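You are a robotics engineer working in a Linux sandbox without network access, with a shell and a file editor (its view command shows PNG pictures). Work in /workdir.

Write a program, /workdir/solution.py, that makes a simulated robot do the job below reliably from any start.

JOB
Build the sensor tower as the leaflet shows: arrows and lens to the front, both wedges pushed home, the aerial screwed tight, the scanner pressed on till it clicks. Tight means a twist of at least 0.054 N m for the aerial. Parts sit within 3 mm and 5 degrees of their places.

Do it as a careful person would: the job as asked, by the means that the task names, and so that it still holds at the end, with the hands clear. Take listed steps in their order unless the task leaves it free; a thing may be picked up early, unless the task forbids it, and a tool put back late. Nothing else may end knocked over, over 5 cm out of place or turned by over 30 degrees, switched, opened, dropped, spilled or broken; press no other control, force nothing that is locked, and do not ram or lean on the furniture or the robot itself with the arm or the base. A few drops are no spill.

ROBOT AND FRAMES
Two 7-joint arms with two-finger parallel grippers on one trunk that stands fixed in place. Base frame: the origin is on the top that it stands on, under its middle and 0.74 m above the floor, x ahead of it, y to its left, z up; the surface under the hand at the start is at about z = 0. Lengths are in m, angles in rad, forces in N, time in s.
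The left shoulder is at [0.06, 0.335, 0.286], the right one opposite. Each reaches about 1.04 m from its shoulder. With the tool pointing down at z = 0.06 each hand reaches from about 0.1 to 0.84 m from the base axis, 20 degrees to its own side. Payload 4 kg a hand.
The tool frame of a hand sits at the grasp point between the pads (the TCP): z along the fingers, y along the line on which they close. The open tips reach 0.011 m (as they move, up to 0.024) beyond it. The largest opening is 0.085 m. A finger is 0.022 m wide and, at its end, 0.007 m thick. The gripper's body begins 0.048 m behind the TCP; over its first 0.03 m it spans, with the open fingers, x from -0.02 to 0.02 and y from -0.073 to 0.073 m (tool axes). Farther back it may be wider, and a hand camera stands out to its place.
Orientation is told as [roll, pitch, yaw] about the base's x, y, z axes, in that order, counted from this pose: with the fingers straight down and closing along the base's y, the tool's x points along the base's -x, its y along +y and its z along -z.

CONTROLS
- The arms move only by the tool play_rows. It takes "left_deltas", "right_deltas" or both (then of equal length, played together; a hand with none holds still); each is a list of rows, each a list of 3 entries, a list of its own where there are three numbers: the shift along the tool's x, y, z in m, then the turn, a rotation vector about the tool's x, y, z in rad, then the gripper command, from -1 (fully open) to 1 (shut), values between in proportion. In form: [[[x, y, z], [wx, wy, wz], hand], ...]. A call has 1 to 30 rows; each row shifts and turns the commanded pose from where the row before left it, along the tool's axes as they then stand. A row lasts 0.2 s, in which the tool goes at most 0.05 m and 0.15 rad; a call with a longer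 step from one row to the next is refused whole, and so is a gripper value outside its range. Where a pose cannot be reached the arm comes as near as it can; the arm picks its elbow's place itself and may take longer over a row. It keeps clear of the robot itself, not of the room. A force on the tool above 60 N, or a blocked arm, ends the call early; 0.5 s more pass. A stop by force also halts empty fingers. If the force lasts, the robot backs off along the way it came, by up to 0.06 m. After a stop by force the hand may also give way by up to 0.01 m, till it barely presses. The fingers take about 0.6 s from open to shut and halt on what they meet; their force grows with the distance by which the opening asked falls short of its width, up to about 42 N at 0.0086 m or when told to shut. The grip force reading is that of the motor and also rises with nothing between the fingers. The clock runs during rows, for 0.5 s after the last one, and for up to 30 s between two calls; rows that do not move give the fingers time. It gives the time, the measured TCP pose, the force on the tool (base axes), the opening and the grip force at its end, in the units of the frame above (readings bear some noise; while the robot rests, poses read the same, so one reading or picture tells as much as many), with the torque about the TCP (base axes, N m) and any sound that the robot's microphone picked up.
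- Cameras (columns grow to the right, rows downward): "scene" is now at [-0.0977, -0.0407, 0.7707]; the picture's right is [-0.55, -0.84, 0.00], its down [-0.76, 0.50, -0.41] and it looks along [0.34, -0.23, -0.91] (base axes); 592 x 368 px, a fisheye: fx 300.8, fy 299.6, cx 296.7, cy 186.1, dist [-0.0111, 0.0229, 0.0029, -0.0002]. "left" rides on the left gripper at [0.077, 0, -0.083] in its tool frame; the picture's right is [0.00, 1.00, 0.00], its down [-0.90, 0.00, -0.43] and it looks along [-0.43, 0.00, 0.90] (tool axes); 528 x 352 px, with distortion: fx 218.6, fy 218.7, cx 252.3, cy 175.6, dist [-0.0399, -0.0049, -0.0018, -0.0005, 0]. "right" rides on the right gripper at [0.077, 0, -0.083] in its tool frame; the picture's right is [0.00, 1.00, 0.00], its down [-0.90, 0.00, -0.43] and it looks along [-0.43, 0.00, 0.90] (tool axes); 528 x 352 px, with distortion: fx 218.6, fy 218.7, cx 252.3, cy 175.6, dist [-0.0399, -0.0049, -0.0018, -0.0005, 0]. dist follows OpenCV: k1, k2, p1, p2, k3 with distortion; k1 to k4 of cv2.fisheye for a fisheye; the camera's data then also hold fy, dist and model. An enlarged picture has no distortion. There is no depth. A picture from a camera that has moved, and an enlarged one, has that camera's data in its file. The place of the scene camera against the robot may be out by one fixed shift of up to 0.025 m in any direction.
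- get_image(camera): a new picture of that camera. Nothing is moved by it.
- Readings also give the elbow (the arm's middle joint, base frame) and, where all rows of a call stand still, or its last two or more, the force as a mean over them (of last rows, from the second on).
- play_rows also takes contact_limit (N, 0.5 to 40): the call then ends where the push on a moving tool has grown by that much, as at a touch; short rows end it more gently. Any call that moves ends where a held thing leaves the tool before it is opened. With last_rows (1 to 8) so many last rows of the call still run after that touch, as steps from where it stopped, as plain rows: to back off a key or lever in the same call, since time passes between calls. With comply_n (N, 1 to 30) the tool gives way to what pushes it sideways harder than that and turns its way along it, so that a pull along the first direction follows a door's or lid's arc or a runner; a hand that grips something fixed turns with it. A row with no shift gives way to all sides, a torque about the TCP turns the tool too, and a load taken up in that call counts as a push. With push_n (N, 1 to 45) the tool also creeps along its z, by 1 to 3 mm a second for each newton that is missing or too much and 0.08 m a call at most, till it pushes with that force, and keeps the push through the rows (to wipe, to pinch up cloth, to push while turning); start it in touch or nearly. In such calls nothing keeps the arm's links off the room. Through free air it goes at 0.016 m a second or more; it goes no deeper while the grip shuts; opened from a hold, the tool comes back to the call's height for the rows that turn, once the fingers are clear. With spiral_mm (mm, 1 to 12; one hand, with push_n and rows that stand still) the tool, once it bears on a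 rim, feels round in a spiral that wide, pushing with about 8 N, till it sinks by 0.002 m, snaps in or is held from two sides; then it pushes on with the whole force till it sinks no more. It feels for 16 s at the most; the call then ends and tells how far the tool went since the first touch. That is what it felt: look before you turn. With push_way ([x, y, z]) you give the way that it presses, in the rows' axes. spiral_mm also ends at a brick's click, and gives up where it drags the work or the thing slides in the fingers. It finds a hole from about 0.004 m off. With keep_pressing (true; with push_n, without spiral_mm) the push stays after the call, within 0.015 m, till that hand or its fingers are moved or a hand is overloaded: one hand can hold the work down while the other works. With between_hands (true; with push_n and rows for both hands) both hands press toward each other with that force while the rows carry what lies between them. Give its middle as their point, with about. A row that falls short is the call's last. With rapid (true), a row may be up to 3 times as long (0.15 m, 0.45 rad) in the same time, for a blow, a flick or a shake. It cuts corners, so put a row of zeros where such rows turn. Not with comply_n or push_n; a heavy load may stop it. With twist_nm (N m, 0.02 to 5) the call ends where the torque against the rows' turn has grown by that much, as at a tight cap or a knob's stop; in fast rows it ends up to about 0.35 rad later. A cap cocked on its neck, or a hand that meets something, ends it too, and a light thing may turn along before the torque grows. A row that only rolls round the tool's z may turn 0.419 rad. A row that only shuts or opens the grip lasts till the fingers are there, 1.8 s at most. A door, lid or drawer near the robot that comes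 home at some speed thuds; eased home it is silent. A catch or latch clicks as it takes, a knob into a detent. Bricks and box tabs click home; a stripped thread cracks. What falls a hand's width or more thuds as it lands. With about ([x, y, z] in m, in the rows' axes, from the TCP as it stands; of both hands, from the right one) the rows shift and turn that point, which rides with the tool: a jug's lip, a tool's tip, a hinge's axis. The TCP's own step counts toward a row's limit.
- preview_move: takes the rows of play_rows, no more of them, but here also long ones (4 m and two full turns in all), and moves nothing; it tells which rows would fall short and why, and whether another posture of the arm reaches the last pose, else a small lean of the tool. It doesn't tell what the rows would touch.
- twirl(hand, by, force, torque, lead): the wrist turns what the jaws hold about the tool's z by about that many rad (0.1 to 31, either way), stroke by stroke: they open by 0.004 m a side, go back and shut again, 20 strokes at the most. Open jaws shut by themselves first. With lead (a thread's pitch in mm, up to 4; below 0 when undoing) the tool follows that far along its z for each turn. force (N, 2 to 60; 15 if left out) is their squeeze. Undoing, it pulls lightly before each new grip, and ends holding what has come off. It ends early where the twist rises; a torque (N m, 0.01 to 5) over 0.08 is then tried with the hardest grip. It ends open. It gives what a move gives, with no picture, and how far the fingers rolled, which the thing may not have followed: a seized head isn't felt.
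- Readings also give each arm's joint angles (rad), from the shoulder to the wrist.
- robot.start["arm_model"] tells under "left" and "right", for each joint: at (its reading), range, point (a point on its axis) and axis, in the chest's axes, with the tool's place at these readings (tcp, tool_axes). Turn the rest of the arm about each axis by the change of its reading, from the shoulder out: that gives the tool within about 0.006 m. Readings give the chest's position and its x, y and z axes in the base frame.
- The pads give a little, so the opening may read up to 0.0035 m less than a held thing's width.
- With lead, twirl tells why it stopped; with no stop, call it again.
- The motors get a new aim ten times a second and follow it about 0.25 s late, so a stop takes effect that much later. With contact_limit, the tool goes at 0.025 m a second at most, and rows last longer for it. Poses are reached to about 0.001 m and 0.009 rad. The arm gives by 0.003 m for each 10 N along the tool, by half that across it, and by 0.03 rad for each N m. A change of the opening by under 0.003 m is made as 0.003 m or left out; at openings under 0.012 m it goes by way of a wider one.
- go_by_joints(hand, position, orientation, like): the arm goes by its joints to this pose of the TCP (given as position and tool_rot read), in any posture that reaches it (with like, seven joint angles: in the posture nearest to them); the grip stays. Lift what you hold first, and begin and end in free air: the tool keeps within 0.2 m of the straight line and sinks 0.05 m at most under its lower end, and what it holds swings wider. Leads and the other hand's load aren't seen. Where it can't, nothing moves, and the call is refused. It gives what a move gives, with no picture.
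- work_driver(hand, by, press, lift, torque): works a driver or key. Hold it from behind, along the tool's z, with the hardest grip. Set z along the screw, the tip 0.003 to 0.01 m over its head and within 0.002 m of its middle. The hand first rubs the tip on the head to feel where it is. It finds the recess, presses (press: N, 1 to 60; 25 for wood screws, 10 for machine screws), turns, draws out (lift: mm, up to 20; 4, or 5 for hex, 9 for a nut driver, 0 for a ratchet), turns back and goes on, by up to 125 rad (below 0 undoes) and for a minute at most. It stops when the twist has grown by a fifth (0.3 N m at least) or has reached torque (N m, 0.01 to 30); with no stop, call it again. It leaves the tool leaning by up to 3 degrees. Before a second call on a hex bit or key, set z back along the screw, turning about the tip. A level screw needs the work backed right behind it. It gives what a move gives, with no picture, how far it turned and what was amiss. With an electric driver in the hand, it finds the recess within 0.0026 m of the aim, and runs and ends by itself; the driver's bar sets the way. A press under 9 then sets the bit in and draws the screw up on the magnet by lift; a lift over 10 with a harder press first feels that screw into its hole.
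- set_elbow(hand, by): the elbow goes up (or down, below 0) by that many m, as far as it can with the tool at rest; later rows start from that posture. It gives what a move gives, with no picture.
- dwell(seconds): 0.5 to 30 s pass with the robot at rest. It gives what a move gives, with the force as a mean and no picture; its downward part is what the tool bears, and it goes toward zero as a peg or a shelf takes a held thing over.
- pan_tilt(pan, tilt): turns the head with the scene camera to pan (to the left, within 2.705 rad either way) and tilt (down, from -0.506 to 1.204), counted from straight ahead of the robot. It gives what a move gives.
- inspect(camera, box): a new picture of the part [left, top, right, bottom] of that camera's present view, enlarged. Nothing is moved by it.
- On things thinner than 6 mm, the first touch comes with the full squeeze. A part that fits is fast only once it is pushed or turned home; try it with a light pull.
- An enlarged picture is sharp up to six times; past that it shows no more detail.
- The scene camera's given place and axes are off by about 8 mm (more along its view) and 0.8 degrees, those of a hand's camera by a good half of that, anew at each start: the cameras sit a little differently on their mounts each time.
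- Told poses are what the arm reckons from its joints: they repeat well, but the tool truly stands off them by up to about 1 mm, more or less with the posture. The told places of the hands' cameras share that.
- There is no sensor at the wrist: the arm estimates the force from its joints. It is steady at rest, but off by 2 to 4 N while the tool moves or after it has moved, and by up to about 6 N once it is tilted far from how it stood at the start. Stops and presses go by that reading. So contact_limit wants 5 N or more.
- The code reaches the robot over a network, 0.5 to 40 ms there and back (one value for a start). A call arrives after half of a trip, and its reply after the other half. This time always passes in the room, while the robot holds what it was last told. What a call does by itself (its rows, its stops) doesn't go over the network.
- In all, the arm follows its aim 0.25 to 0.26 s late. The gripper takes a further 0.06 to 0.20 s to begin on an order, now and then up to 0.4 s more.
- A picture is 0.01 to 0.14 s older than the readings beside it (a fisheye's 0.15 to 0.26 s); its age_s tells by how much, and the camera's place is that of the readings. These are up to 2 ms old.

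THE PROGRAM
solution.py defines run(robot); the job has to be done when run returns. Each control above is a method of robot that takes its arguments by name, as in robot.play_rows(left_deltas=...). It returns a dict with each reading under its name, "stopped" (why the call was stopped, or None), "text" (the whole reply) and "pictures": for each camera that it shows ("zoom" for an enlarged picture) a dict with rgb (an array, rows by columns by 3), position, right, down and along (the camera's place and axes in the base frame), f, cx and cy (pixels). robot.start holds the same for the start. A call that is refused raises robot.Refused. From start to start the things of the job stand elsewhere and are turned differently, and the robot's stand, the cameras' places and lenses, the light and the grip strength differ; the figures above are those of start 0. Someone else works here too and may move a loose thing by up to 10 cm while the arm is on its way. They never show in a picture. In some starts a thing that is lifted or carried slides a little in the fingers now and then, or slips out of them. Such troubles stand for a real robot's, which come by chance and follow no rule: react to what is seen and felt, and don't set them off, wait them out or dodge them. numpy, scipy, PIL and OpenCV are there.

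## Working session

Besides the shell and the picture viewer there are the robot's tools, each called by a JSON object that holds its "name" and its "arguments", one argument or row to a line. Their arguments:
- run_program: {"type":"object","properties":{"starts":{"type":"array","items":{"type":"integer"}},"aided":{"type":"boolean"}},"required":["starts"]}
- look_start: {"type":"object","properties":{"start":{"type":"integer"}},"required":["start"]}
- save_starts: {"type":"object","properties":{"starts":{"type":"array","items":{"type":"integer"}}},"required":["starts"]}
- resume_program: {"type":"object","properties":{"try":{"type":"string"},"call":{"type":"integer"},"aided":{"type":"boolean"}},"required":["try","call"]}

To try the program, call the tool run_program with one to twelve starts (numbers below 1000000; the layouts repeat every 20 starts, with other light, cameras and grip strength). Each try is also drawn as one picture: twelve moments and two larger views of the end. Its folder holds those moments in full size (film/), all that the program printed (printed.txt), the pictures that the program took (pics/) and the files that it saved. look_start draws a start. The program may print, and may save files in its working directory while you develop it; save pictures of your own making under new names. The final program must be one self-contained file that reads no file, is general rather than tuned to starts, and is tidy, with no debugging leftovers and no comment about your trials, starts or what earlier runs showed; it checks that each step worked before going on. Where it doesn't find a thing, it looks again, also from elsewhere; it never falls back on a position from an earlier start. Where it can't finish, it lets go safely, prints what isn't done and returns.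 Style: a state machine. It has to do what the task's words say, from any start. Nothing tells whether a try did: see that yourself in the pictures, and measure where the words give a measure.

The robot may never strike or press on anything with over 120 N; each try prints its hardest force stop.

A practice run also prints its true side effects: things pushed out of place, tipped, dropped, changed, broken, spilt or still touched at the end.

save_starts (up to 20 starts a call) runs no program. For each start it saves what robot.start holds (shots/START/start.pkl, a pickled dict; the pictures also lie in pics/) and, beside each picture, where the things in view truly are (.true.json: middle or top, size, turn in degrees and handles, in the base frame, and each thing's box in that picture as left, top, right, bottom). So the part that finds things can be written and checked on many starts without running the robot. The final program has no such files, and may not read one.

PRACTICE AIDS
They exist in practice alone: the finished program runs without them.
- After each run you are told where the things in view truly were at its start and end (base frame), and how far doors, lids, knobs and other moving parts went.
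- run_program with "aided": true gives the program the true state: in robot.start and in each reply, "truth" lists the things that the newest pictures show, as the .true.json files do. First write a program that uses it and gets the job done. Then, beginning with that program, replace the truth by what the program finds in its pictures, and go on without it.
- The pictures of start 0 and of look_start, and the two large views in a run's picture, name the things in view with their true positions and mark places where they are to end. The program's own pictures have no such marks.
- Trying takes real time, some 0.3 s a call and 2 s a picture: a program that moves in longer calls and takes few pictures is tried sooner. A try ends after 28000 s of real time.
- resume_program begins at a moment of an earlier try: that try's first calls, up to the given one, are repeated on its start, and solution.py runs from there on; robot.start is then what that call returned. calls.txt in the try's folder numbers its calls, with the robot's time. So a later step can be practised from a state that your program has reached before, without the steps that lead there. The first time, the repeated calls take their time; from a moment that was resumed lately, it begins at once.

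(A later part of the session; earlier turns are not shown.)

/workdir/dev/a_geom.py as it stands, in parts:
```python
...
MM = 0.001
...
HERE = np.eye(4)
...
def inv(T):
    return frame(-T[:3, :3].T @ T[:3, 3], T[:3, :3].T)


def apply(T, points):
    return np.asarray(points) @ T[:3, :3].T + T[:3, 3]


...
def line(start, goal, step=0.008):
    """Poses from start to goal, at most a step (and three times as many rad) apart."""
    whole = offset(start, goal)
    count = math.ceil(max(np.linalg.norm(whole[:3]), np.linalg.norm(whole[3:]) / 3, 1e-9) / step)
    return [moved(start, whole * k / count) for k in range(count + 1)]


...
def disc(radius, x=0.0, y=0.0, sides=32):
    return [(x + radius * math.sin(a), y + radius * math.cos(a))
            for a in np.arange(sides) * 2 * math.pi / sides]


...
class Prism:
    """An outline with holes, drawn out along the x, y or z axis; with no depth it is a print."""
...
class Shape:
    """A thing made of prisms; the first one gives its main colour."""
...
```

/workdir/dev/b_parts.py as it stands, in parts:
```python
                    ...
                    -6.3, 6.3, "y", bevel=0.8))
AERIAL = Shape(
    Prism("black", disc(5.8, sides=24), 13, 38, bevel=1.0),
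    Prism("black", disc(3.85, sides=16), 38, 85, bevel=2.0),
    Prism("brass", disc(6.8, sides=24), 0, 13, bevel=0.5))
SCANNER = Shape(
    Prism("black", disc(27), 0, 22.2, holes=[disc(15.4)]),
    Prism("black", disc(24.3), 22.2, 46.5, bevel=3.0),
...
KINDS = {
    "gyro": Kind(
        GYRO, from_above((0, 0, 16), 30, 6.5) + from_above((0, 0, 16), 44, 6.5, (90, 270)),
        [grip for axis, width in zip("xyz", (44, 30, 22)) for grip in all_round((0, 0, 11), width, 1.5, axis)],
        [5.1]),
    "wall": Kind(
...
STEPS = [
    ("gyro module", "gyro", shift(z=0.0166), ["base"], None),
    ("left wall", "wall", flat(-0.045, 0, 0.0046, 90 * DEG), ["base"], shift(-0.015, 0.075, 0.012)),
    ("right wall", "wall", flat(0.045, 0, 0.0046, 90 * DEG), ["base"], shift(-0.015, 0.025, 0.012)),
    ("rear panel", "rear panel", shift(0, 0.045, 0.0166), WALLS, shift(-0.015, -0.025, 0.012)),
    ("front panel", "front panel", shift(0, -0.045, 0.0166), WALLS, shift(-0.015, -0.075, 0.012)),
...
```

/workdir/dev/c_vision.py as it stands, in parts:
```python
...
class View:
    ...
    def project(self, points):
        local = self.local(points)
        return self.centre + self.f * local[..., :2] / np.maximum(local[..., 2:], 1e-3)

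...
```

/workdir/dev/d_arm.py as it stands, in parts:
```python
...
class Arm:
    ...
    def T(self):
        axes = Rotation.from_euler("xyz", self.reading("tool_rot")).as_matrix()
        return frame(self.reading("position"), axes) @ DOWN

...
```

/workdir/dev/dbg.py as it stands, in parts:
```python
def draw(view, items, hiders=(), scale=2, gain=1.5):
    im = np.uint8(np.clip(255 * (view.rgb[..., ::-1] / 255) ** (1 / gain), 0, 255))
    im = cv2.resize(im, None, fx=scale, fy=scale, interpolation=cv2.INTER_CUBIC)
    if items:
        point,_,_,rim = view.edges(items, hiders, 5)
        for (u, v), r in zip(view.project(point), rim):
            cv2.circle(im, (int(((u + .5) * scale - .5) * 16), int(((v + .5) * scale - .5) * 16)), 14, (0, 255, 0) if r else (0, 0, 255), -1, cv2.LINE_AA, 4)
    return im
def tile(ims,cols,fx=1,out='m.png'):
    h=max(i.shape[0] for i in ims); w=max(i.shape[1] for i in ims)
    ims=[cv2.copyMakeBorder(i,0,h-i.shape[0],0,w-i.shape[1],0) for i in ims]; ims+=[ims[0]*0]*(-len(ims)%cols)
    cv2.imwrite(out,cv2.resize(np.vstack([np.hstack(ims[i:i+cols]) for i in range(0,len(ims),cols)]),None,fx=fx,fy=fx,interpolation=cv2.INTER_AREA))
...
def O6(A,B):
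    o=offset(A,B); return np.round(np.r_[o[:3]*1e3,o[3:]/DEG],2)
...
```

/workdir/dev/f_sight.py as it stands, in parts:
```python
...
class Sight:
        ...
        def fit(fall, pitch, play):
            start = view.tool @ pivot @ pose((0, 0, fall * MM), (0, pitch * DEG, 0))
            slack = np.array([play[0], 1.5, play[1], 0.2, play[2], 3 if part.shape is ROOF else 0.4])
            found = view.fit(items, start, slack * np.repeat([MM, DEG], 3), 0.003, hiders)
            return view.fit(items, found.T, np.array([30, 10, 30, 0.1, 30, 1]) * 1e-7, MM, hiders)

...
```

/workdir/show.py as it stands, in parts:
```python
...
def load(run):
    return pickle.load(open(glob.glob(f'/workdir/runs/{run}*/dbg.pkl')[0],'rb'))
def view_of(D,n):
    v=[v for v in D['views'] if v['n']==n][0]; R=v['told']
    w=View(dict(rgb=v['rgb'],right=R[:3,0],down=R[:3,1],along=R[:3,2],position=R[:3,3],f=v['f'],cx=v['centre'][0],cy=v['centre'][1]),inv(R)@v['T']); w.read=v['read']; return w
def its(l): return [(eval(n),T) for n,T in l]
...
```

View /workdir/m.png

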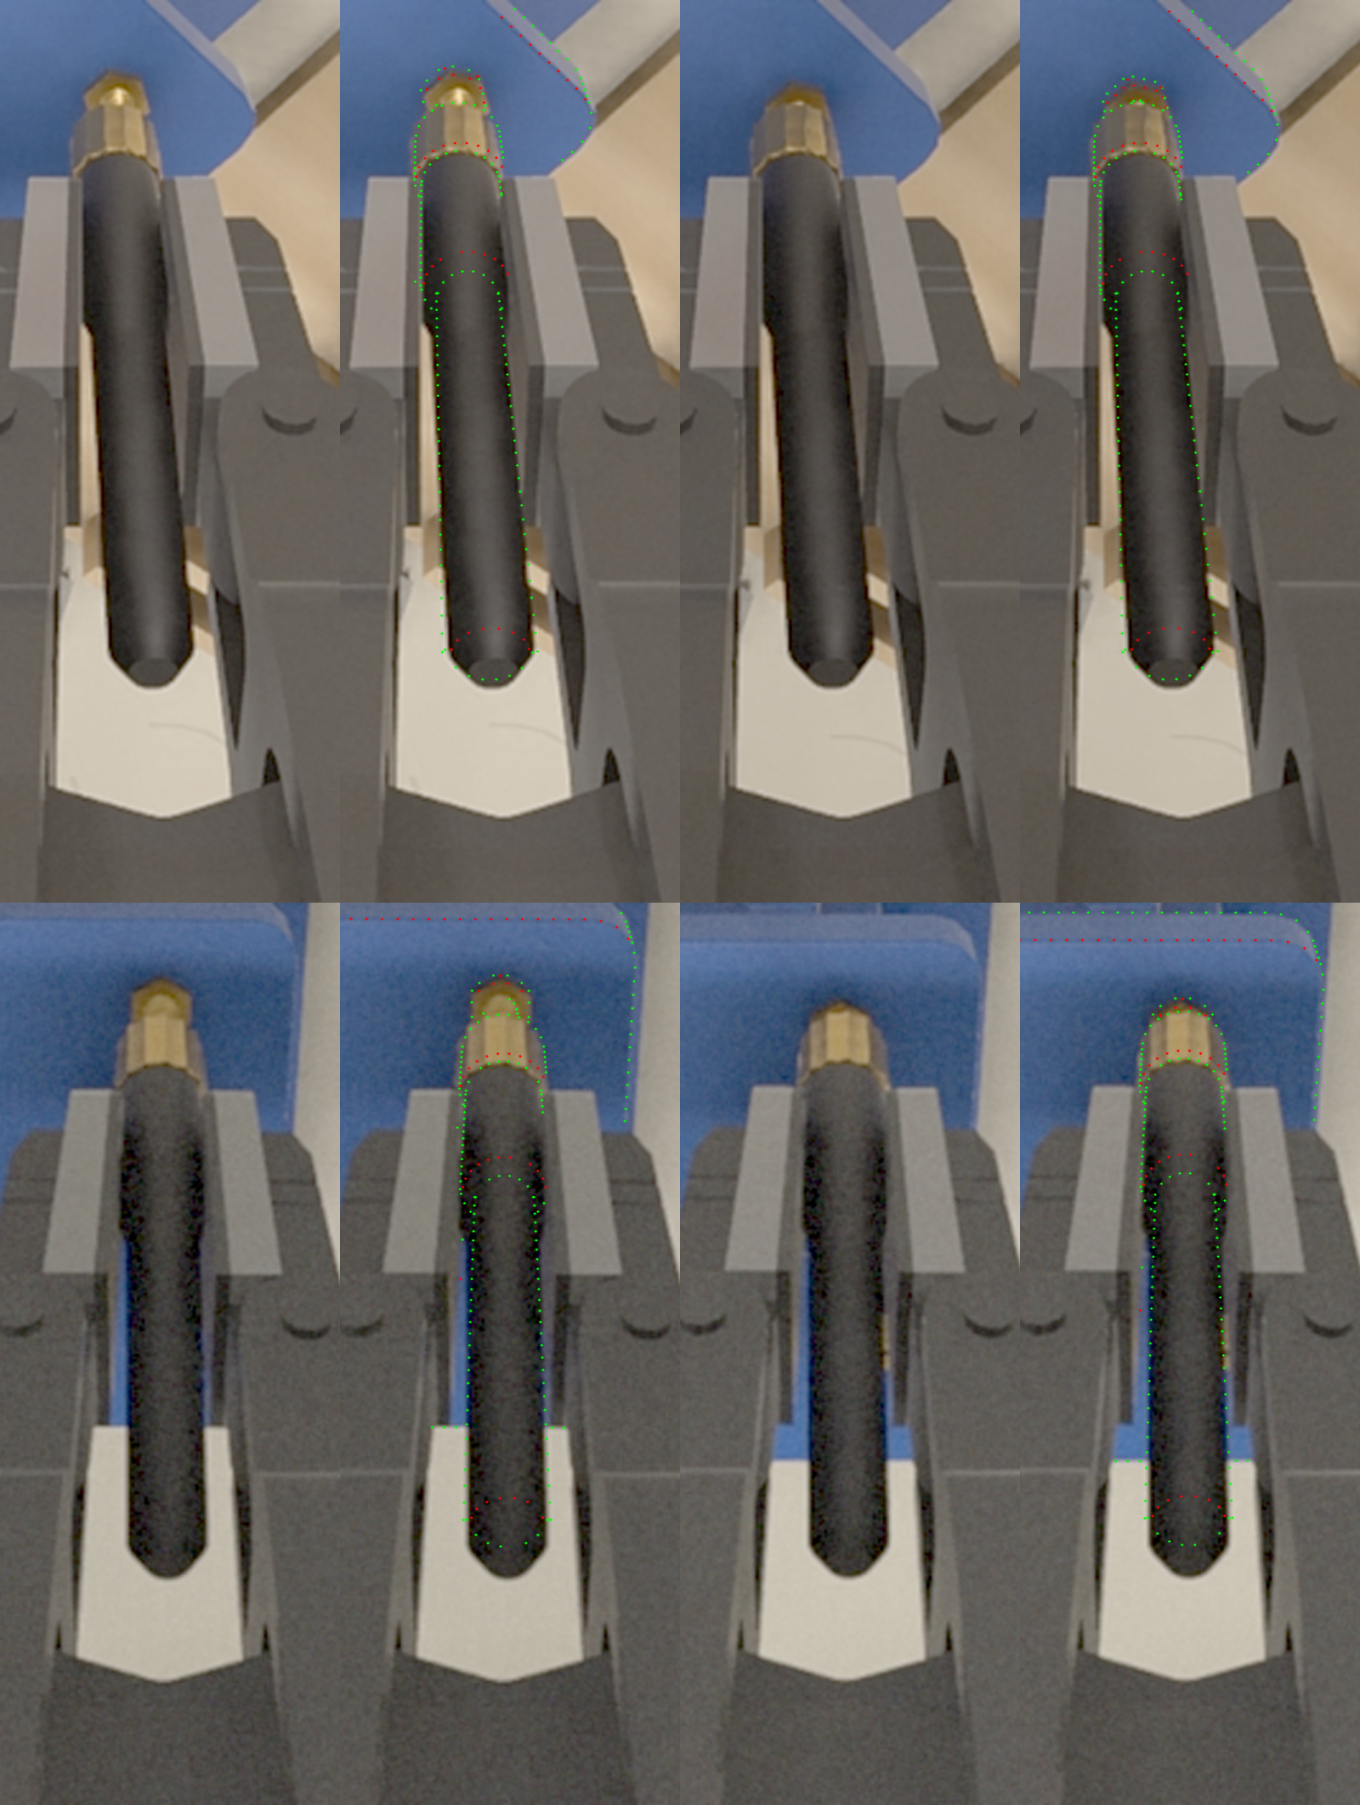

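```bash
cd /workdir; for f in runs/*/notes.txt; do if grep -q "left the tool\|isn't in the fingers" $f; then echo "--- $f"; grep -n -B14 -m2 "left the tool\|isn't in the fingers" $f | grep -v "error\|guess\|view \|tower \|mates" | cut -c1-200 | tail -9; fi; done; ls runs | wc -l
```

```text
--- runs/020_start0/notes.txt
310-== grasp front panel call 129 t=235.4
311-      #130 t=236.2 play_rows left 1  p=[274.7 195.4 132.1] F=[-0.3, 0.1, -0.2] gap=0.0285 gf=0.1   
313-      #131 t=240.3 play_rows left 18 {'contact_limit': 7} p=[274.2 195.2  62.4] F=[-1.1, 1.8, 0.0] gap=0.0285 gf=0.0   
316-   loose 1.99 [-0.36 -0.14  0.45  0.   -0.01 -0.  ] [274.5 195.7  12.5   0.   -0.  -90.4]
317-      #133 t=241.1 play_rows left 1  p=[274.5 196.   62.4] F=[0.2, 2.5, 0.2] gap=0.0285 gf=0.1   
319-      #134 t=242.2 play_rows left 1  p=[274.6 195.6  62.5] F=[-0.2, 2.5, -0.2] gap=0.0129 gf=42.4   
321-== lift front panel call 134 t=242.2
322:      #135 t=244.0 play_rows left 14 {'contact_limit': 15} p=[274.8 196.1  91.2] F=[-1.6, 1.3, -1.3] gap=0.0 gf=30.2 ['stopped in row 8 (left hand): the held thing left the tool; the commanded pos
323:!! the hand was stopped: stopped in row 8 (left hand): the held thing left the tool; the commanded pose is now the measured one
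--- runs/020_start1/notes.txt
130-== grasp left wall call 63 t=132.2
131-      #64 t=133.1 play_rows left 1  p=[318.6 350.6 199.3] F=[-0.1, -0.8, -0.6] gap=0.0287 gf=0.0   
133-      #65 t=137.2 play_rows left 18 {'contact_limit': 7} p=[318.5 350.3 129.4] F=[0.0, -0.2, 0.5] gap=0.0287 gf=0.1   
136-   loose 1.94 [ 0.1   0.27 -0.21 -0.02 -0.    0.04] [318.7 350.3  11.8  -0.    0.  -93.8]
137-      #67 t=138.1 play_rows left 1  p=[318.7 350.3 129.8] F=[0.0, -0.2, 0.9] gap=0.0287 gf=0.1   
139-      #68 t=139.2 play_rows left 1  p=[318.7 350.3 129.7] F=[0.4, -0.1, 0.6] gap=0.0128 gf=30.8   
141-== lift left wall call 68 t=139.2
142:      #69 t=141.4 play_rows left 14 {'contact_limit': 15} p=[318.5 350.1 164. ] F=[-0.5, -0.4, -0.2] gap=0.0 gf=25.3 ['stopped in row 9 (left hand): the held thing left the tool; the commanded pos
143:!! the hand was stopped: stopped in row 9 (left hand): the held thing left the tool; the commanded pose is now the measured one
--- runs/022_start10/notes.txt
433-== grasp roof call 176 t=314.2
434-      #177 t=315.1 play_rows right 1  p=[ 336.  -123.3  107.7] F=[1.3, 1.0, 1.8] gap=0.0468 gf=0.1   
436-      #178 t=319.4 play_rows right 19 {'contact_limit': 7} p=[ 335.8 -123.2   38.2] F=[0.6, 2.5, 1.7] gap=0.0468 gf=0.0   
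439-   loose 1.79 [ 0.03 -0.31  0.04 -0.   -0.02 -0.02] [ 335.8 -122.9   -0.1    0.    -0.1  -94.4]
440-      #180 t=320.2 play_rows right 1  p=[ 336.  -123.1   38.4] F=[0.6, 2.4, 1.8] gap=0.0468 gf=0.0   
442-      #181 t=321.8 play_rows right 1  p=[ 336.1 -123.2   38.5] F=[2.5, 0.7, 0.9] gap=0.0295 gf=39.9   
444-== lift roof call 181 t=321.8
445:      #182 t=323.3 play_rows right 14 {'contact_limit': 15} p=[ 336.1 -122.4   59.7] F=[0.9, 1.6, 0.4] gap=0.0 gf=32.0 ['stopped in row 6 (right hand): the held thing left the tool; the commanded 
446:!! the hand was stopped: stopped in row 6 (right hand): the held thing left the tool; the commanded pose is now the measured one
--- runs/022_start13/notes.txt
200-      #90 t=166.2 play_rows left 14 {'contact_limit': 15} p=[377.6 275.1 184.5] F=[0.7, -0.9, -2.4] gap=0.0129 gf=29.4   
202-== carry right wall call 90 t=166.2
203-      #91 t=167.9 go_by_joints left   p=[376.6 274.5 254.1] F=[-0.3, -0.1, -2.1] gap=0.0129 gf=29.9   
204-      #92 t=170.4 go_by_joints left   p=[395.6   5.9 257.4] F=[0.5, -0.2, -0.8] gap=0.0129 gf=30.3   
205-== lower right wall call 92 t=170.4
207-   held 0.93 [-0.06 -0.55  0.02 -0.05 -0.05  0.07]
210-      #95 t=171.3 play_rows left 1  p=[394.6   5.2 257.4] F=[0.6, -0.1, -0.8] gap=0.0129 gf=29.2   
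212:      #96 t=173.3 play_rows left 24 {'contact_limit': 7} p=[395.2   5.1 217. ] F=[0.8, -0.7, 1.0] gap=0.0 gf=22.3 ['stopped in row 9 (left hand): the held thing left the tool; the commanded pose i
213:!! the hand was stopped: stopped in row 9 (left hand): the held thing left the tool; the commanded pose is now the measured one
37
```

```bash
cd /workdir; for f in runs/01[5-9]*/notes.txt runs/02*/notes.txt; do awk -v f=$f '/^==/{st=$2" "$3" "$4} /^   held/{gsub(/[\[\]]/," "); if ($5>1.8||$5<-1.8) print f, st, $0}' $f; done | cut -c1-150; sed -n 205,270p runs/022_start13/notes.txt | cut -c1-200
```

```text
runs/020_start0/notes.txt lower left wall    held 0.73   0.1   0.13 14.28  0.09  0.46 -0.05 
runs/020_start0/notes.txt lower left wall    held 0.86   0.19  0.01  2.83  0.13  0.09 -0.07 
runs/020_start0/notes.txt lower rear panel    held 0.88  -0.26  0.16  4.89 -0.   -0.03  0.1  
runs/020_start4/notes.txt lower rear panel    held 0.95  -0.26 -1.48  2.22  0.41  0.14  0.07 
runs/020_start4/notes.txt slide_in right wedge    held 0.91  -5.99  0.1   5.12  0.1   4.88  0.23 
runs/020_start4/notes.txt slide_in right wedge    held 0.77    2.06  -0.2    2.38  -0.01 -11.4   -0.22 
runs/020_start4/notes.txt lower right wedge    held 0.87   3.03  0.03 -7.2  -0.06  8.68 -0.01 
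runs/020_start5/notes.txt lower left wall    held 0.91   0.13  0.39  4.45 -0.01  0.07 -0.07 
runs/020_start5/notes.txt press_on scanner call    held 0.78  -0.02 -0.08 -2.58  0.1  -0.19  0.02 
runs/022_start10/notes.txt lower left wall    held 0.87  0.2  0.48 2.88 0.04 0.26 0.04 
runs/022_start7/notes.txt lower aerial call    held 0.67  -0.1   0.6   2.29  0.11 -0.42 -0.   
runs/022_start9/notes.txt lower rear panel    held 0.95  0.18 0.68 1.86 0.   0.16 0.03 
== lower right wall call 92 t=170.4
      #93 view left f=271
   held 0.93 [-0.06 -0.55  0.02 -0.05 -0.05  0.07]
      #94 view left f=519
   tower 1.85 [-0.09 -0.44  0.31  0.05 -0.04  0.01]
      #95 t=171.3 play_rows left 1  p=[394.6   5.2 257.4] F=[0.6, -0.1, -0.8] gap=0.0129 gf=29.2   
      error [ 0.41  0.4   0.19 -0.14 -0.14  0.22]
      #96 t=173.3 play_rows left 24 {'contact_limit': 7} p=[395.2   5.1 217. ] F=[0.8, -0.7, 1.0] gap=0.0 gf=22.3 ['stopped in row 9 (left hand): the held thing left the tool; the commanded pose is no
!! the hand was stopped: stopped in row 9 (left hand): the held thing left the tool; the commanded pose is now the measured one
      truth tower base [0.351, 0.005, 0.011] 1.0 0 [0.0, 0.022]
      truth gyro module [0.351, 0.006, 0.028] 1.0 0 [0.017, 0.039]
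      truth tabbed side wall [0.445, 0.006, 0.03] -90.0 83 [0.016, 0.044]
      truth tabbed side wall [0.306, 0.005, 0.063] -89.0 0 [0.005, 0.121]
      truth notched front panel [0.277, 0.27, 0.047] -87.0 0 [0.012, 0.082]
      truth windowed rear panel [0.327, 0.273, 0.047] -87.0 0 [0.012, 0.082]
      truth camera [0.201, 0.006, 0.015] 172.0 0 [0.0, 0.029]
      truth roof plate [0.313, -0.208, 0.012] -68.0 0 [0.0, 0.025]
      truth wedge [0.414, -0.368, 0.013] -117.0 0 [0.0, 0.026]
      truth wedge [0.329, -0.398, 0.013] -79.0 0 [0.0, 0.026]
      truth laser scanner [0.069, 0.072, 0.024] 180.0 0 [0.0, 0.047]
      truth aerial [0.406, 0.184, 0.055] -87.0 0 [0.012, 0.097]
      truth leaflet [0.583, -0.019, 0.133] -91.0 0 [0.0, 0.265]
      truth panel holder [0.352, 0.259, 0.017] -87.0 0 [0.0, 0.034]
== recover right wall call 97 t=173.3
== retrace right wall call 97 t=173.3
      #98 t=182.3 go_by_joints left   p=[361.2  42.2 241.3] F=[1.2, -0.3, 0.6] gap=0.0 gf=22.2   
      #99 view left f=391
   tower 1.28 [ 0.29 -0.08 -0.54 -0.02 -0.2   0.08]
      #100 t=188.9 go_by_joints left   p=[377.2 -22.5 241. ] F=[1.0, 0.2, -0.1] gap=0.0 gf=21.8   
      #101 view left f=344
   tower 1.55 [-0.1   0.08  0.34  0.03  0.26 -0.08]
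      #102 t=195.5 go_by_joints left   p=[313.4  -4.8 241. ] F=[0.8, -0.6, 0.2] gap=0.0 gf=21.7   
      #103 view left f=440
   tower 1.69 [ 0.31  0.38 -0.1   0.09  0.04  0.07]
   sits right wall 0.26 0.69 [-0.32 -0.96  0.56 -0.64  0.15 -0.49]
   sits right wall 0.2 0.65 [ 0.39 -0.88 -0.39  0.03  0.26 -1.09]
   sits right wall 0.17 0.96 [-1.56 -0.53 -0.9   0.46 -0.96 -0.82]
   sits right wall 0.28 0.43 [ 0.85 -1.53  5.25 -1.71  0.02 -0.44]
   sits right wall 0.19 0.69 [-1.28 -0.03  5.02  0.09 -0.84 -1.04]
   sits right wall 0.15 0.96 [-0.8   0.41  5.1   0.68 -0.37  0.55]
   sits right wall 0.28 0.33 [-0.75 -1.89  9.66 -1.68 -0.65 -0.32]
   sits right wall 0.18 0.54 [-0.95  0.2  10.13  0.1  -0.44 -1.13]
   sits right wall 0.26 0.97 [-1.01  0.54 10.68 -0.7  -0.21  2.2 ]
   sits right wall 0.25 0.54 [-0.28 -2.15 14.79 -1.73 -0.6  -0.43]
   sits right wall 0.21 0.54 [-0.48 -1.32 15.67  0.07 -1.15  1.4 ]
   sits right wall 0.36 0.91 [-0.5   1.45 15.24 -0.34 -0.09 -1.01]
== survey right wall call 103 t=195.5
      #104 t=202.2 go_by_joints left   p=[467.7 328.7 693.4] F=[-0.2, -2.7, 2.3] gap=0.0 gf=21.9   
      #105 view scene f=352
      #106 view scene f=839
      #107 view scene f=906
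      #108 view scene f=800
      #109 view scene f=932
      #110 view scene f=999
      #111 view scene f=884
   still BASE 1.5 [-0.49 -0.12  0.03  0.   -0.01  0.47]
   still HOLDER 1.75 [ 0.37 -2.27  0.27  0.1   0.12  0.57]
   still ROOF 1.59 [ 0.03  0.03 -0.08  0.    0.04  0.01]
   still SCANNER 1.72 [ 0.02 -0.01  0.02  0.02 -0.04  0.  ]
   still CAMERA 1.79 [ 0.06 -0.02 -0.02 -0.04  0.    0.06]
   still WEDGE 1.89 [-0.01 -0.01 -0.    0.   -0.01  0.07]
   still WEDGE 1.8 [-0.03 -0.03 -0.   -0.    0.   -0.19]
   seek WALL [(1.93), (1.46), (1.13), (1.11), (1.03)] [406.4   6.4   6.3 -90.    0.  -89.3]
== choose right wall call 111 t=202.2
!! there is no way to take the right wall
      truth tower base [0.351, 0.005, 0.011] 1.0 0 [0.0, 0.022]
```

```bash
cd /workdir; cat > t24.py <<'EOF'
exec(open('show.py').read().split("if __name__")[0])
for run in sys.argv[1:]:
    D=load(run); last={}
    for v in D['views']:
        if not v.get('truth'): continue
        for t in v['truth']:
            if t['name'] in ('wedge','tabbed side wall'): continue
            c=np.array(t['centre'])
            if t['name'] in last and np.linalg.norm(c-last[t['name']][1])>0.008 and abs(c[2]-last[t['name']][1][2])<0.003:
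                print(run,t['name'],'views',last[t['name']][0],v['n'],last[t['name']][1]*1e3,c*1e3)
            last[t['name']]=(v['n'],c)
EOF
python t24.py 022_start6 022_start7 022_start8 022_start9 022_start10 022_start11 022_start12 022_start13; for f in runs/02*/notes.txt; do awk -v f=$f '/^==/{st=$2; n[st]++} /^   seek/{ if (st=="survey" && n[st]==1) print f, st, $0}' $f; done | cut -c1-170
```

```text
022_start8 tower base views 225 227 [339.  88.  11.] [338.  76.  11.]
022_start8 gyro module views 225 227 [339.  88.  28.] [339.  77.  28.]
022_start8 notched front panel views 225 227 [294.  88.  52.] [294.  76.  52.]
022_start8 windowed rear panel views 225 227 [384.  87.  52.] [384.  74.  52.]
022_start8 camera views 225 227 [288.  88.  71.] [288.  76.  72.]
022_start8 roof plate views 225 227 [339.  86.  99.] [338.  73. 100.]
runs/020_start0/notes.txt survey    seek HOLDER [(1.51), (0.67), (0.36), (0.35)] [349.6 180.4   0.   -0.    0.  -90.1]
runs/020_start0/notes.txt survey    seek ROOF [(1.71), (1.53), (1.5), (1.43), (0.65)] [ 405.8 -271.8    0.     0.    -0.1  -87.8]
runs/020_start0/notes.txt survey    seek SCANNER [(1.86), (1.84), (1.84), (0.5), (0.15)] [187.9 127.7   0.    0.   -0.   -6.6]
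runs/020_start0/notes.txt survey    seek CAMERA [(1.8), (1.25), (1.09), (1.09), (0.92)] [ 406.6  -19.8   -0.     0.     0.  -121.4]
runs/020_start0/notes.txt survey    seek GYRO [(1.86), (1.85), (1.84), (1.84), (1.82)] [ 167.3 -197.5   -0.     0.    -0.    51.9]
runs/020_start0/notes.txt survey    seek WEDGE [(1.9), (1.9), (1.83), (1.8), (1.24)] [ 294.2 -314.3   -0.     0.    -0.  -119. ]
runs/020_start0/notes.txt survey    seek WEDGE [(1.83), (1.8), (1.22), (0.93), (0.89)] [ 328.6 -436.6   -0.     0.     0.   -96.6]
runs/020_start1/notes.txt survey    seek HOLDER [(1.45), (1.06), (0.76), (0.69)] [244.8 341.   -0.   -0.    0.  -94.7]
runs/020_start1/notes.txt survey    seek ROOF [(1.78), (1.76), (1.58), (1.57), (1.56)] [ 252.  -118.6    0.3    0.    -0.1  -91.2]
runs/020_start1/notes.txt survey    seek SCANNER [(1.8)] [ 82.  103.7   0.    0.   -0.   -0. ]
runs/020_start1/notes.txt survey    seek CAMERA [(1.83), (1.37), (1.19), (1.01), (1.0)] [ 86.5 -82.9  -0.    0.   -0.  110.3]
runs/020_start1/notes.txt survey    seek GYRO [(1.91), (1.88), (1.8), (1.79), (1.03)] [  0.5 117.2   0.    0.   -0.  134.2]
runs/020_start1/notes.txt survey    seek WEDGE [(1.82), (1.81), (1.72), (1.68), (1.29)] [ 346.  -204.    -0.    -0.    -0.   -80.2]
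runs/020_start1/notes.txt survey    seek WEDGE [(1.72), (1.68), (1.32), (1.29), (1.08)] [ 215.  -294.5   -0.    -0.     0.   -88.4]
runs/020_start4/notes.txt survey    seek HOLDER [(1.49), (0.63), (0.56), (0.36)] [357.1 205.4  -0.    0.    0.  -92.5]
runs/020_start4/notes.txt survey    seek ROOF [(1.75), (1.54), (1.45), (1.37), (0.58)] [ 357.6 -216.5   -0.1    0.    -0.   -79.7]
runs/020_start4/notes.txt survey    seek SCANNER [(1.72)] [105.7   3.6   0.    0.   -0.   -0. ]
runs/020_start4/notes.txt survey    seek CAMERA [(1.65), (1.14), (1.14), (1.07), (1.07)] [  56.9 -113.5   -0.     0.    -0.    13.2]
runs/020_start4/notes.txt survey    seek GYRO [(1.9), (1.9), (1.87), (1.87), (1.84)] [ 133.2 -134.    -0.    -0.    -0.   -97.7]
runs/020_start4/notes.txt survey    seek WEDGE [(1.78), (1.78), (1.77), (1.76), (1.73)] [ 249.3 -234.8    0.    -0.     0.   -99.9]
runs/020_start4/notes.txt survey    seek WEDGE [(1.76), (1.73), (1.27), (1.2), (1.19)] [ 269.1 -347.3   -0.    -0.     0.   -79.2]
runs/020_start5/notes.txt survey    seek HOLDER [(1.42), (0.9), (0.8), (0.72)] [284.6 375.5  -0.   -0.    0.  -82.9]
runs/020_start5/notes.txt survey    seek ROOF [(1.76), (1.56), (1.53), (1.41), (0.56)] [ 371.1 -127.2   -0.2    0.    -0.   -84.3]
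runs/020_start5/notes.txt survey    seek SCANNER [(1.83), (1.83), (1.79), (1.79), (0.75)] [199.6 210.7  -0.    0.1  -0.   -2.2]
runs/020_start5/notes.txt survey    seek CAMERA [(1.78), (1.78), (1.25), (1.23), (1.12)] [ 169.    43.3   -0.     0.     0.  -140.1]
runs/020_start5/notes.txt survey    seek GYRO [(1.89), (1.86), (1.83), (1.79), (1.04)] [177.9 -62.1  -0.   -0.    0.   17.6]
runs/020_start5/notes.txt survey    seek WEDGE [(1.85), (1.82), (1.7), (1.68), (1.66)] [ 484.8 -197.7   -0.     0.    -0.   -65.4]
runs/020_start5/notes.txt survey    seek WEDGE [(1.7), (1.68), (1.66), (1.2), (1.19)] [ 238.1 -234.9   -0.    -0.     0.   -87.4]
runs/022_start10/notes.txt survey    seek HOLDER [(1.54), (0.7), (0.41), (0.29)] [356.9 297.6  -0.1   0.    0.  -90. ]
runs/022_start10/notes.txt survey    seek ROOF [(1.77), (1.57), (1.55), (1.48), (0.56)] [ 334.9 -123.3    0.1    0.1   -0.   -94.5]
runs/022_start10/notes.txt survey    seek SCANNER [(1.84), (1.82), (1.8), (0.42), (0.37)] [164.1 208.5  -0.    0.   -0.   -7.3]
runs/022_start10/notes.txt survey    seek CAMERA [(1.79), (1.12), (1.11), (1.09), (1.07)] [ 121.9   63.1   -0.     0.     0.  -141.7]
runs/022_start10/notes.txt survey    seek GYRO [(1.89), (1.88), (1.83), (1.81), (0.91)] [185.1  33.5  -0.   -0.   -0.  -74.9]
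runs/022_start10/notes.txt survey    seek WEDGE [(1.85), (1.85), (1.85), (1.82), (1.15)] [ 247.1 -273.8    0.    -0.     0.  -108.1]
runs/022_start10/notes.txt survey    seek WEDGE [(1.85), (1.82), (1.15), (1.12), (1.07)] [ 435.2 -167.1   -0.     0.    -0.   -70. ]
runs/022_start11/notes.txt survey    seek HOLDER [(1.37), (0.75), (0.37), (0.18)] [287.8 263.1   0.   -0.   -0.  -89.9]
runs/022_start11/notes.txt survey    seek ROOF [(1.77), (1.56), (1.53), (1.43), (0.74)] [ 300.9 -220.3   -0.2   -0.    -0.1 -100.7]
runs/022_start11/notes.txt survey    seek SCANNER [(1.67), (0.84), (0.77), (0.31), 0.0] [89.  69.7  0.   0.  -0.  -0. ]
runs/022_start11/notes.txt survey    seek CAMERA [(1.79), (1.75), (1.08), (1.06), (1.03)] [ 140.1  -28.5   -0.    -0.    -0.  -141.4]
runs/022_start11/notes.txt survey    seek GYRO [(1.51), (1.47), (1.47), (1.37), (0.95)] [  59.2 -127.6   -0.    -0.     0.  -153.1]
runs/022_start11/notes.txt survey    seek WEDGE [(1.86), (1.81), (1.39), (1.2), (1.15)] [ 427.2 -260.4   -0.     0.    -0.   -80.5]
runs/022_start11/notes.txt survey    seek WEDGE [(1.81), (1.79), (1.58), (1.39), (1.2)] [ 145.2 -332.9   -0.     0.     0.   -98.3]
runs/022_start12/notes.txt survey    seek HOLDER [(1.51), (0.68), (0.64), (0.36)] [338.8 323.7  -0.   -0.    0.  -88.9]
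runs/022_start12/notes.txt survey    seek ROOF [(1.76), (1.54), (1.53), (1.4), (0.6)] [ 375.6 -169.9   -0.1    0.    -0.1  -89.9]
runs/022_start12/notes.txt survey    seek SCANNER [(1.83), (1.82), (1.81), (1.8), (0.51)] [154.1 175.    0.    0.   -0.   -3.7]
runs/022_start12/notes.txt survey    seek CAMERA [(1.85), (1.83), (1.8), (1.45), (1.44)] [ 195.2 -229.3   -0.     0.     0.    59.7]
runs/022_start12/notes.txt survey    seek GYRO [(1.94), (1.92), (1.9), (1.85), (1.84)] [ 132.2 -116.5   -0.     0.    -0.   160.3]
runs/022_start12/notes.txt survey    seek WEDGE [(1.88), (1.88), (1.79), (1.45), (1.32)] [ 243.3 -325.1    0.     0.    -0.  -124.4]
runs/022_start12/notes.txt survey    seek WEDGE [(1.79), (1.32), (1.12), (1.06)] [ 460.7 -293.8   -0.     0.     0.   -55.3]
runs/022_start13/notes.txt survey    seek HOLDER [(1.54), (0.61), (0.54), (0.47)] [351.  258.3   0.1  -0.    0.  -86.7]
runs/022_start13/notes.txt survey    seek ROOF [(1.59), (1.44), (1.35), (1.35), (0.62)] [ 315.3 -208.9   -0.1    0.     0.1  -67. ]
runs/022_start13/notes.txt survey    seek SCANNER [(1.69), (-0.06)] [68.2 68.5  0.   0.  -0.  -0. ]
runs/022_start13/notes.txt survey    seek CAMERA [(1.8), (1.77), (1.32), (1.19), (1.17)] [201.5   4.2  -0.   -0.    0.  175.2]
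runs/022_start13/notes.txt survey    seek GYRO [(1.73), (1.71), (1.68), (1.65), (0.81)] [189.   95.5  -0.    0.    0.    2.1]
runs/022_start13/notes.txt survey    seek WEDGE [(1.89), (1.8), (1.09), (0.94)] [ 417.7 -368.3   -0.     0.    -0.  -116.7]
runs/022_start13/notes.txt survey    seek WEDGE [(1.8), (1.21), (1.05), (0.94)] [ 333.1 -399.2   -0.    -0.     0.   -78.1]
runs/022_start6/notes.txt survey    seek HOLDER [(1.54), (0.66), (0.56), (0.37)] [322.3 225.9   0.1  -0.   -0.  -78.3]
runs/022_start6/notes.txt survey    seek ROOF [(1.69), (1.54), (1.49), (1.44), (0.57)] [ 357.4 -274.2   -0.1   -0.    -0.   -96.6]
runs/022_start6/notes.txt survey    seek SCANNER [(1.82), (1.76)] [151.   75.1   0.    0.   -0.1   2.2]
runs/022_start6/notes.txt survey    seek CAMERA [(1.86), (1.84), (1.5), (1.49), (1.03)] [173.5 -80.5  -0.1  -0.    0.   79.1]
runs/022_start6/notes.txt survey    seek GYRO [(1.85), (1.84), (1.83), (1.81), (1.79)] [ 150.1 -242.1   -0.    -0.    -0.   132.3]
runs/022_start6/notes.txt survey    seek WEDGE [(1.87), (1.86), (1.85), (1.5), (1.45)] [ 247.  -387.7   -0.     0.     0.   -62.4]
runs/022_start6/notes.txt survey    seek WEDGE [(1.86), (1.08), (1.03), (1.02)] [ 418.4 -429.9   -0.     0.     0.   -93.1]
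runs/022_start7/notes.txt survey    seek HOLDER [(1.54), (0.69), (0.57), (0.52)] [361.2 214.8   0.1   0.    0.  -90.9]
runs/022_start7/notes.txt survey    seek ROOF [(1.74), (1.53), (1.49), (1.39), (0.68)] [ 338.2 -278.    -0.     0.     0.   -87.4]
runs/022_start7/notes.txt survey    seek SCANNER [(1.83), (1.82), (0.97)] [267.4  70.8   0.    0.   -0.   -1.6]
runs/022_start7/notes.txt survey    seek CAMERA [(1.86), (1.8), (1.22), (1.22), (1.13)] [ 100.5 -139.9   -0.     0.     0.   171.8]
runs/022_start7/notes.txt survey    seek GYRO [(1.77), (1.73), (0.88), (0.77)] [419.1 -41.5  -0.    0.    0.  -93.9]
runs/022_start7/notes.txt survey    seek WEDGE [(1.96), (1.86), (1.83), (1.74), (1.36)] [ 479.4 -352.8    0.     0.     0.   -51.8]
runs/022_start7/notes.txt survey    seek WEDGE [(1.86), (1.83), (1.74), (1.65), (1.14)] [ 295.7 -419.7   -0.     0.     0.  -105.3]
runs/022_start8/notes.txt survey    seek HOLDER [(1.53), (0.67), (0.63), (0.28)] [356.4 295.2  -0.    0.    0.  -89.5]
runs/022_start8/notes.txt survey    seek ROOF [(1.68), (1.51), (1.47), (1.39), (0.51)] [ 391.3 -164.4   -0.    -0.    -0.1  -86.3]
runs/022_start8/notes.txt survey    seek SCANNER [(1.88), (1.86), (0.88), (0.66), (0.44)] [160.7 110.9   0.    0.   -0.1   5.7]
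runs/022_start8/notes.txt survey    seek CAMERA [(1.76), (1.75), (1.26), (1.23), (1.18)] [239.4 -90.1  -0.    0.   -0.   -4.2]
runs/022_start8/notes.txt survey    seek GYRO [(1.16), (1.13), (0.69), (0.61)] [ 69.1 -85.3  -0.    0.    0.   69. ]
runs/022_start8/notes.txt survey    seek WEDGE [(1.86), (1.85), (1.83), (1.57), (1.13)] [ 225.3 -289.2   -0.    -0.     0.  -114.4]
runs/022_start8/notes.txt survey    seek WEDGE [(1.83), (1.54), (1.17), (1.14)] [ 407.5 -308.4   -0.     0.    -0.   -97.4]
runs/022_start9/notes.txt survey    seek HOLDER [(1.61), (0.83), (0.74), (0.48)] [350.6 368.2  -0.   -0.    0.  -79.3]
runs/022_start9/notes.txt survey    seek ROOF [(1.76), (1.56), (1.56), (1.47), (0.57)] [ 364.3 -125.2    0.3    0.1   -0.1  -94.7]
runs/022_start9/notes.txt survey    seek SCANNER [(1.86), (1.78), (0.9), (0.58)] [132.9 241.5   0.    0.   -0.   -3.1]
runs/022_start9/notes.txt survey    seek CAMERA [(1.81), (1.1), (1.09), (1.03), (1.0)] [ 111.1 -116.8   -0.     0.    -0.  -102.5]
runs/022_start9/notes.txt survey    seek GYRO [(1.91), (1.9), (1.9), (1.9), (1.85)] [ 167.9  139.3   -0.     0.    -0.  -146.4]
runs/022_start9/notes.txt survey    seek WEDGE [(1.85), (1.78), (1.74), (1.38), (1.18)] [ 405.2 -279.4   -0.     0.    -0.   -73.2]
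runs/022_start9/notes.txt survey    seek WEDGE [(1.78), (1.74), (1.38), (1.34), (1.18)] [ 278.2 -281.    -0.    -0.     0.   -90.6]
```

```bash
cd /workdir; python - <<'EOF'
import re
s=open('dev/b_parts.py').read()
old=s[s.index("AERIAL = Shape("):s.index("SCANNER = Shape(")]
new='''AERIAL = Shape(
    Prism("black", disc(5.8, sides=24), 13, 36.5),
    Prism("black", disc(3.75, sides=16), 36.5, 82.5),
    Prism("black", disc(1.9, sides=16), 82.5, 85),
    Prism("brass", disc(6.7, sides=24), 0, 13, bevel=1.0))
'''
open('dev/b_parts.py','w').write(s.replace(old,new))
EOF
cat > t25.py <<'EOF'
exec(open('show.py').read().split("if __name__")[0])
SH={s[0]:KINDS[s[1]].shape for s in STEPS}
ims=[]
for a in sys.argv[1:]:
    run,n=a.split(':'); n=int(n); D=load(run); h=[h for h in D['held'] if h['n']==n][0]
    v=view_of(D,n); T=h['tool']@h['hold']; hid=its(h['hiders'])
    f=v.fit([(AERIAL,HERE)],T,[.0003,.0015,.0003,.003,.003,1e-4] if 0 else [.001,.001,.0002,.002,.002,1e-4],0.002,hid); print(f.support,O6(T,f.T))
    for it in ([],[(SH[h['name']],f.T)]):
        im=draw(v,it,hid,scale=5,gain=2.6); c=int(v.project(apply(T,AERIAL.middle))[0]*5)
        ims.append(im[:,c-130:c+130].copy())
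tile(ims,6,0.9)
EOF
python t25.py 022_start10:296 022_start9:275 022_start12:290
```

```text
0.5528085411363661 [-0.89 -0.04 -0.01 -0.01 -0.03 -0.  ]
0.6166440546432955 [ 0.55  0.28  0.04 -0.07  0.12  0.  ]
0.658212099215351 [-0.12  0.4   0.26  0.11  0.02 -0.  ]
```

View /workdir/m.png

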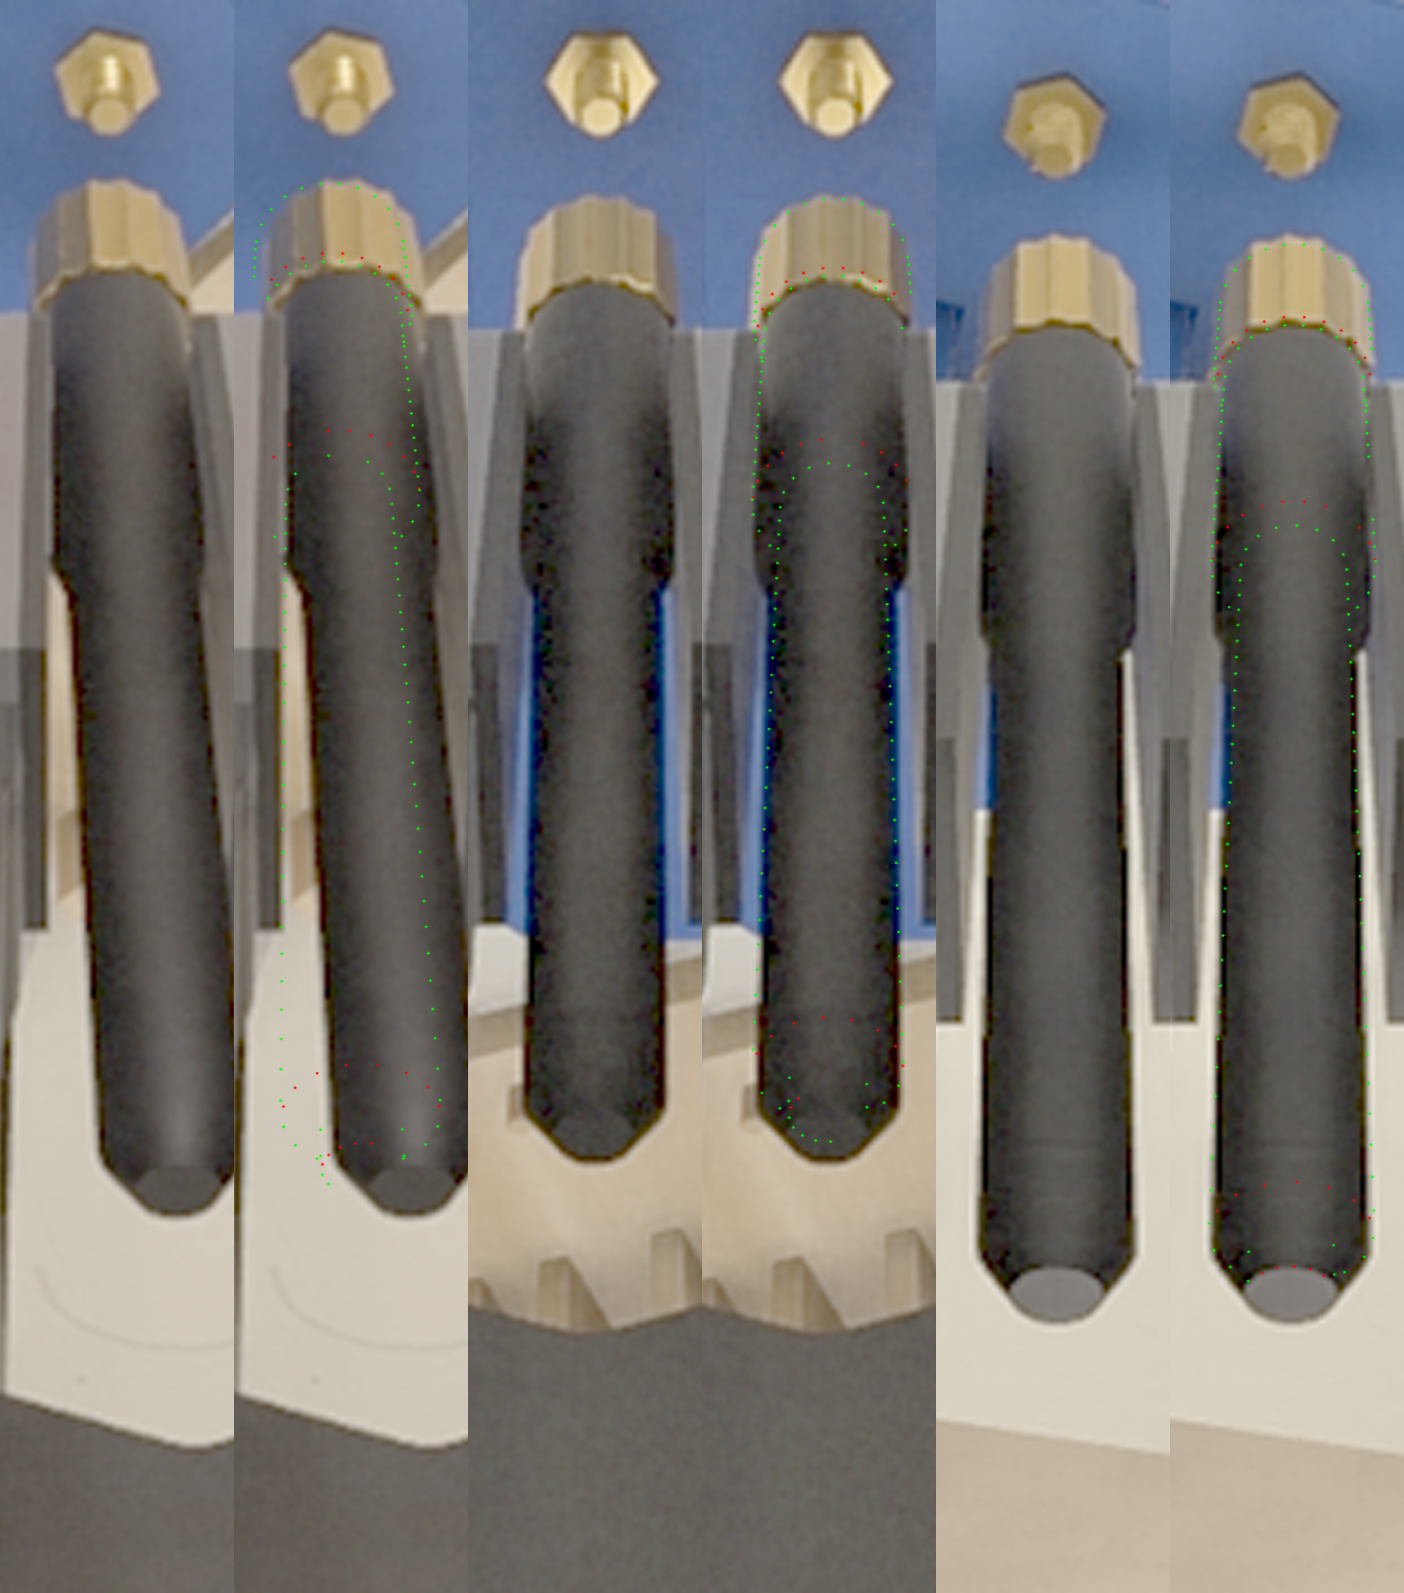

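```bash
cd /workdir; cat > t26.py <<'EOF'
exec(open('show.py').read().split("if __name__")[0])
# rectify onto the tool's y-z plane through the aerial's axis, and print silhouette radii
ims=[]
for a in sys.argv[1:]:
    run,n=a.split(':'); n=int(n); D=load(run); h=[h for h in D['held'] if h['n']==n][0]
    v=view_of(D,n); T=h['tool']@h['hold']
    z=np.arange(92,-8,-0.08); y=np.arange(-9,9,0.08)
    Y,Z=np.meshgrid(y,z)
    P=T[:3,3]+Z[...,None]*MM*T[:3,2]+Y[...,None]*MM*h['tool'][:3,1]
    uv=np.float32(v.project(P)); im=cv2.remap(v.rgb,uv[...,0],uv[...,1],cv2.INTER_CUBIC)
    im=np.uint8(np.clip(255*(np.maximum(im[...,::-1],0)/255)**(1/2.4),0,255)).copy()
    for zz in (0,13,36,40,80,85): cv2.line(im,(0,int((92-zz)/.08)),(20,int((92-zz)/.08)),(0,255,255),1); cv2.putText(im,str(zz),(0,int((92-zz)/.08)-3),0,.4,(0,255,255))
    for yy in (-4,0,4): cv2.line(im,(int((yy+9)/.08),0),(int((yy+9)/.08),260),(0,255,0),1)
    ims.append(im); print(np.round(apply(inv(h['tool']),T[:3,3])*1e3,2), np.round(apply(inv(h['tool']),v.eye)*1e3,1))
tile(ims,6,1)
EOF
python t26.py 022_start10:296 022_start9:275 022_start12:290 022_start11:289 022_start7:272 022_start7:276
```

```text
[-0.08 -0.   49.64] [ 75.1  -3.6 -84.5]
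[ 0.23 -0.   50.03] [ 79.1   1.9 -94.8]
[-0.11  0.   50.4 ] [ 73.7   0.2 -78.2]
[ 0.12  0.   49.93] [ 78.8   2.1 -86.6]
[-0.14  0.   49.5 ] [ 80.8   0.1 -90.7]
[-0.47  0.54 51.79] [ 80.8   0.1 -90.7]
```

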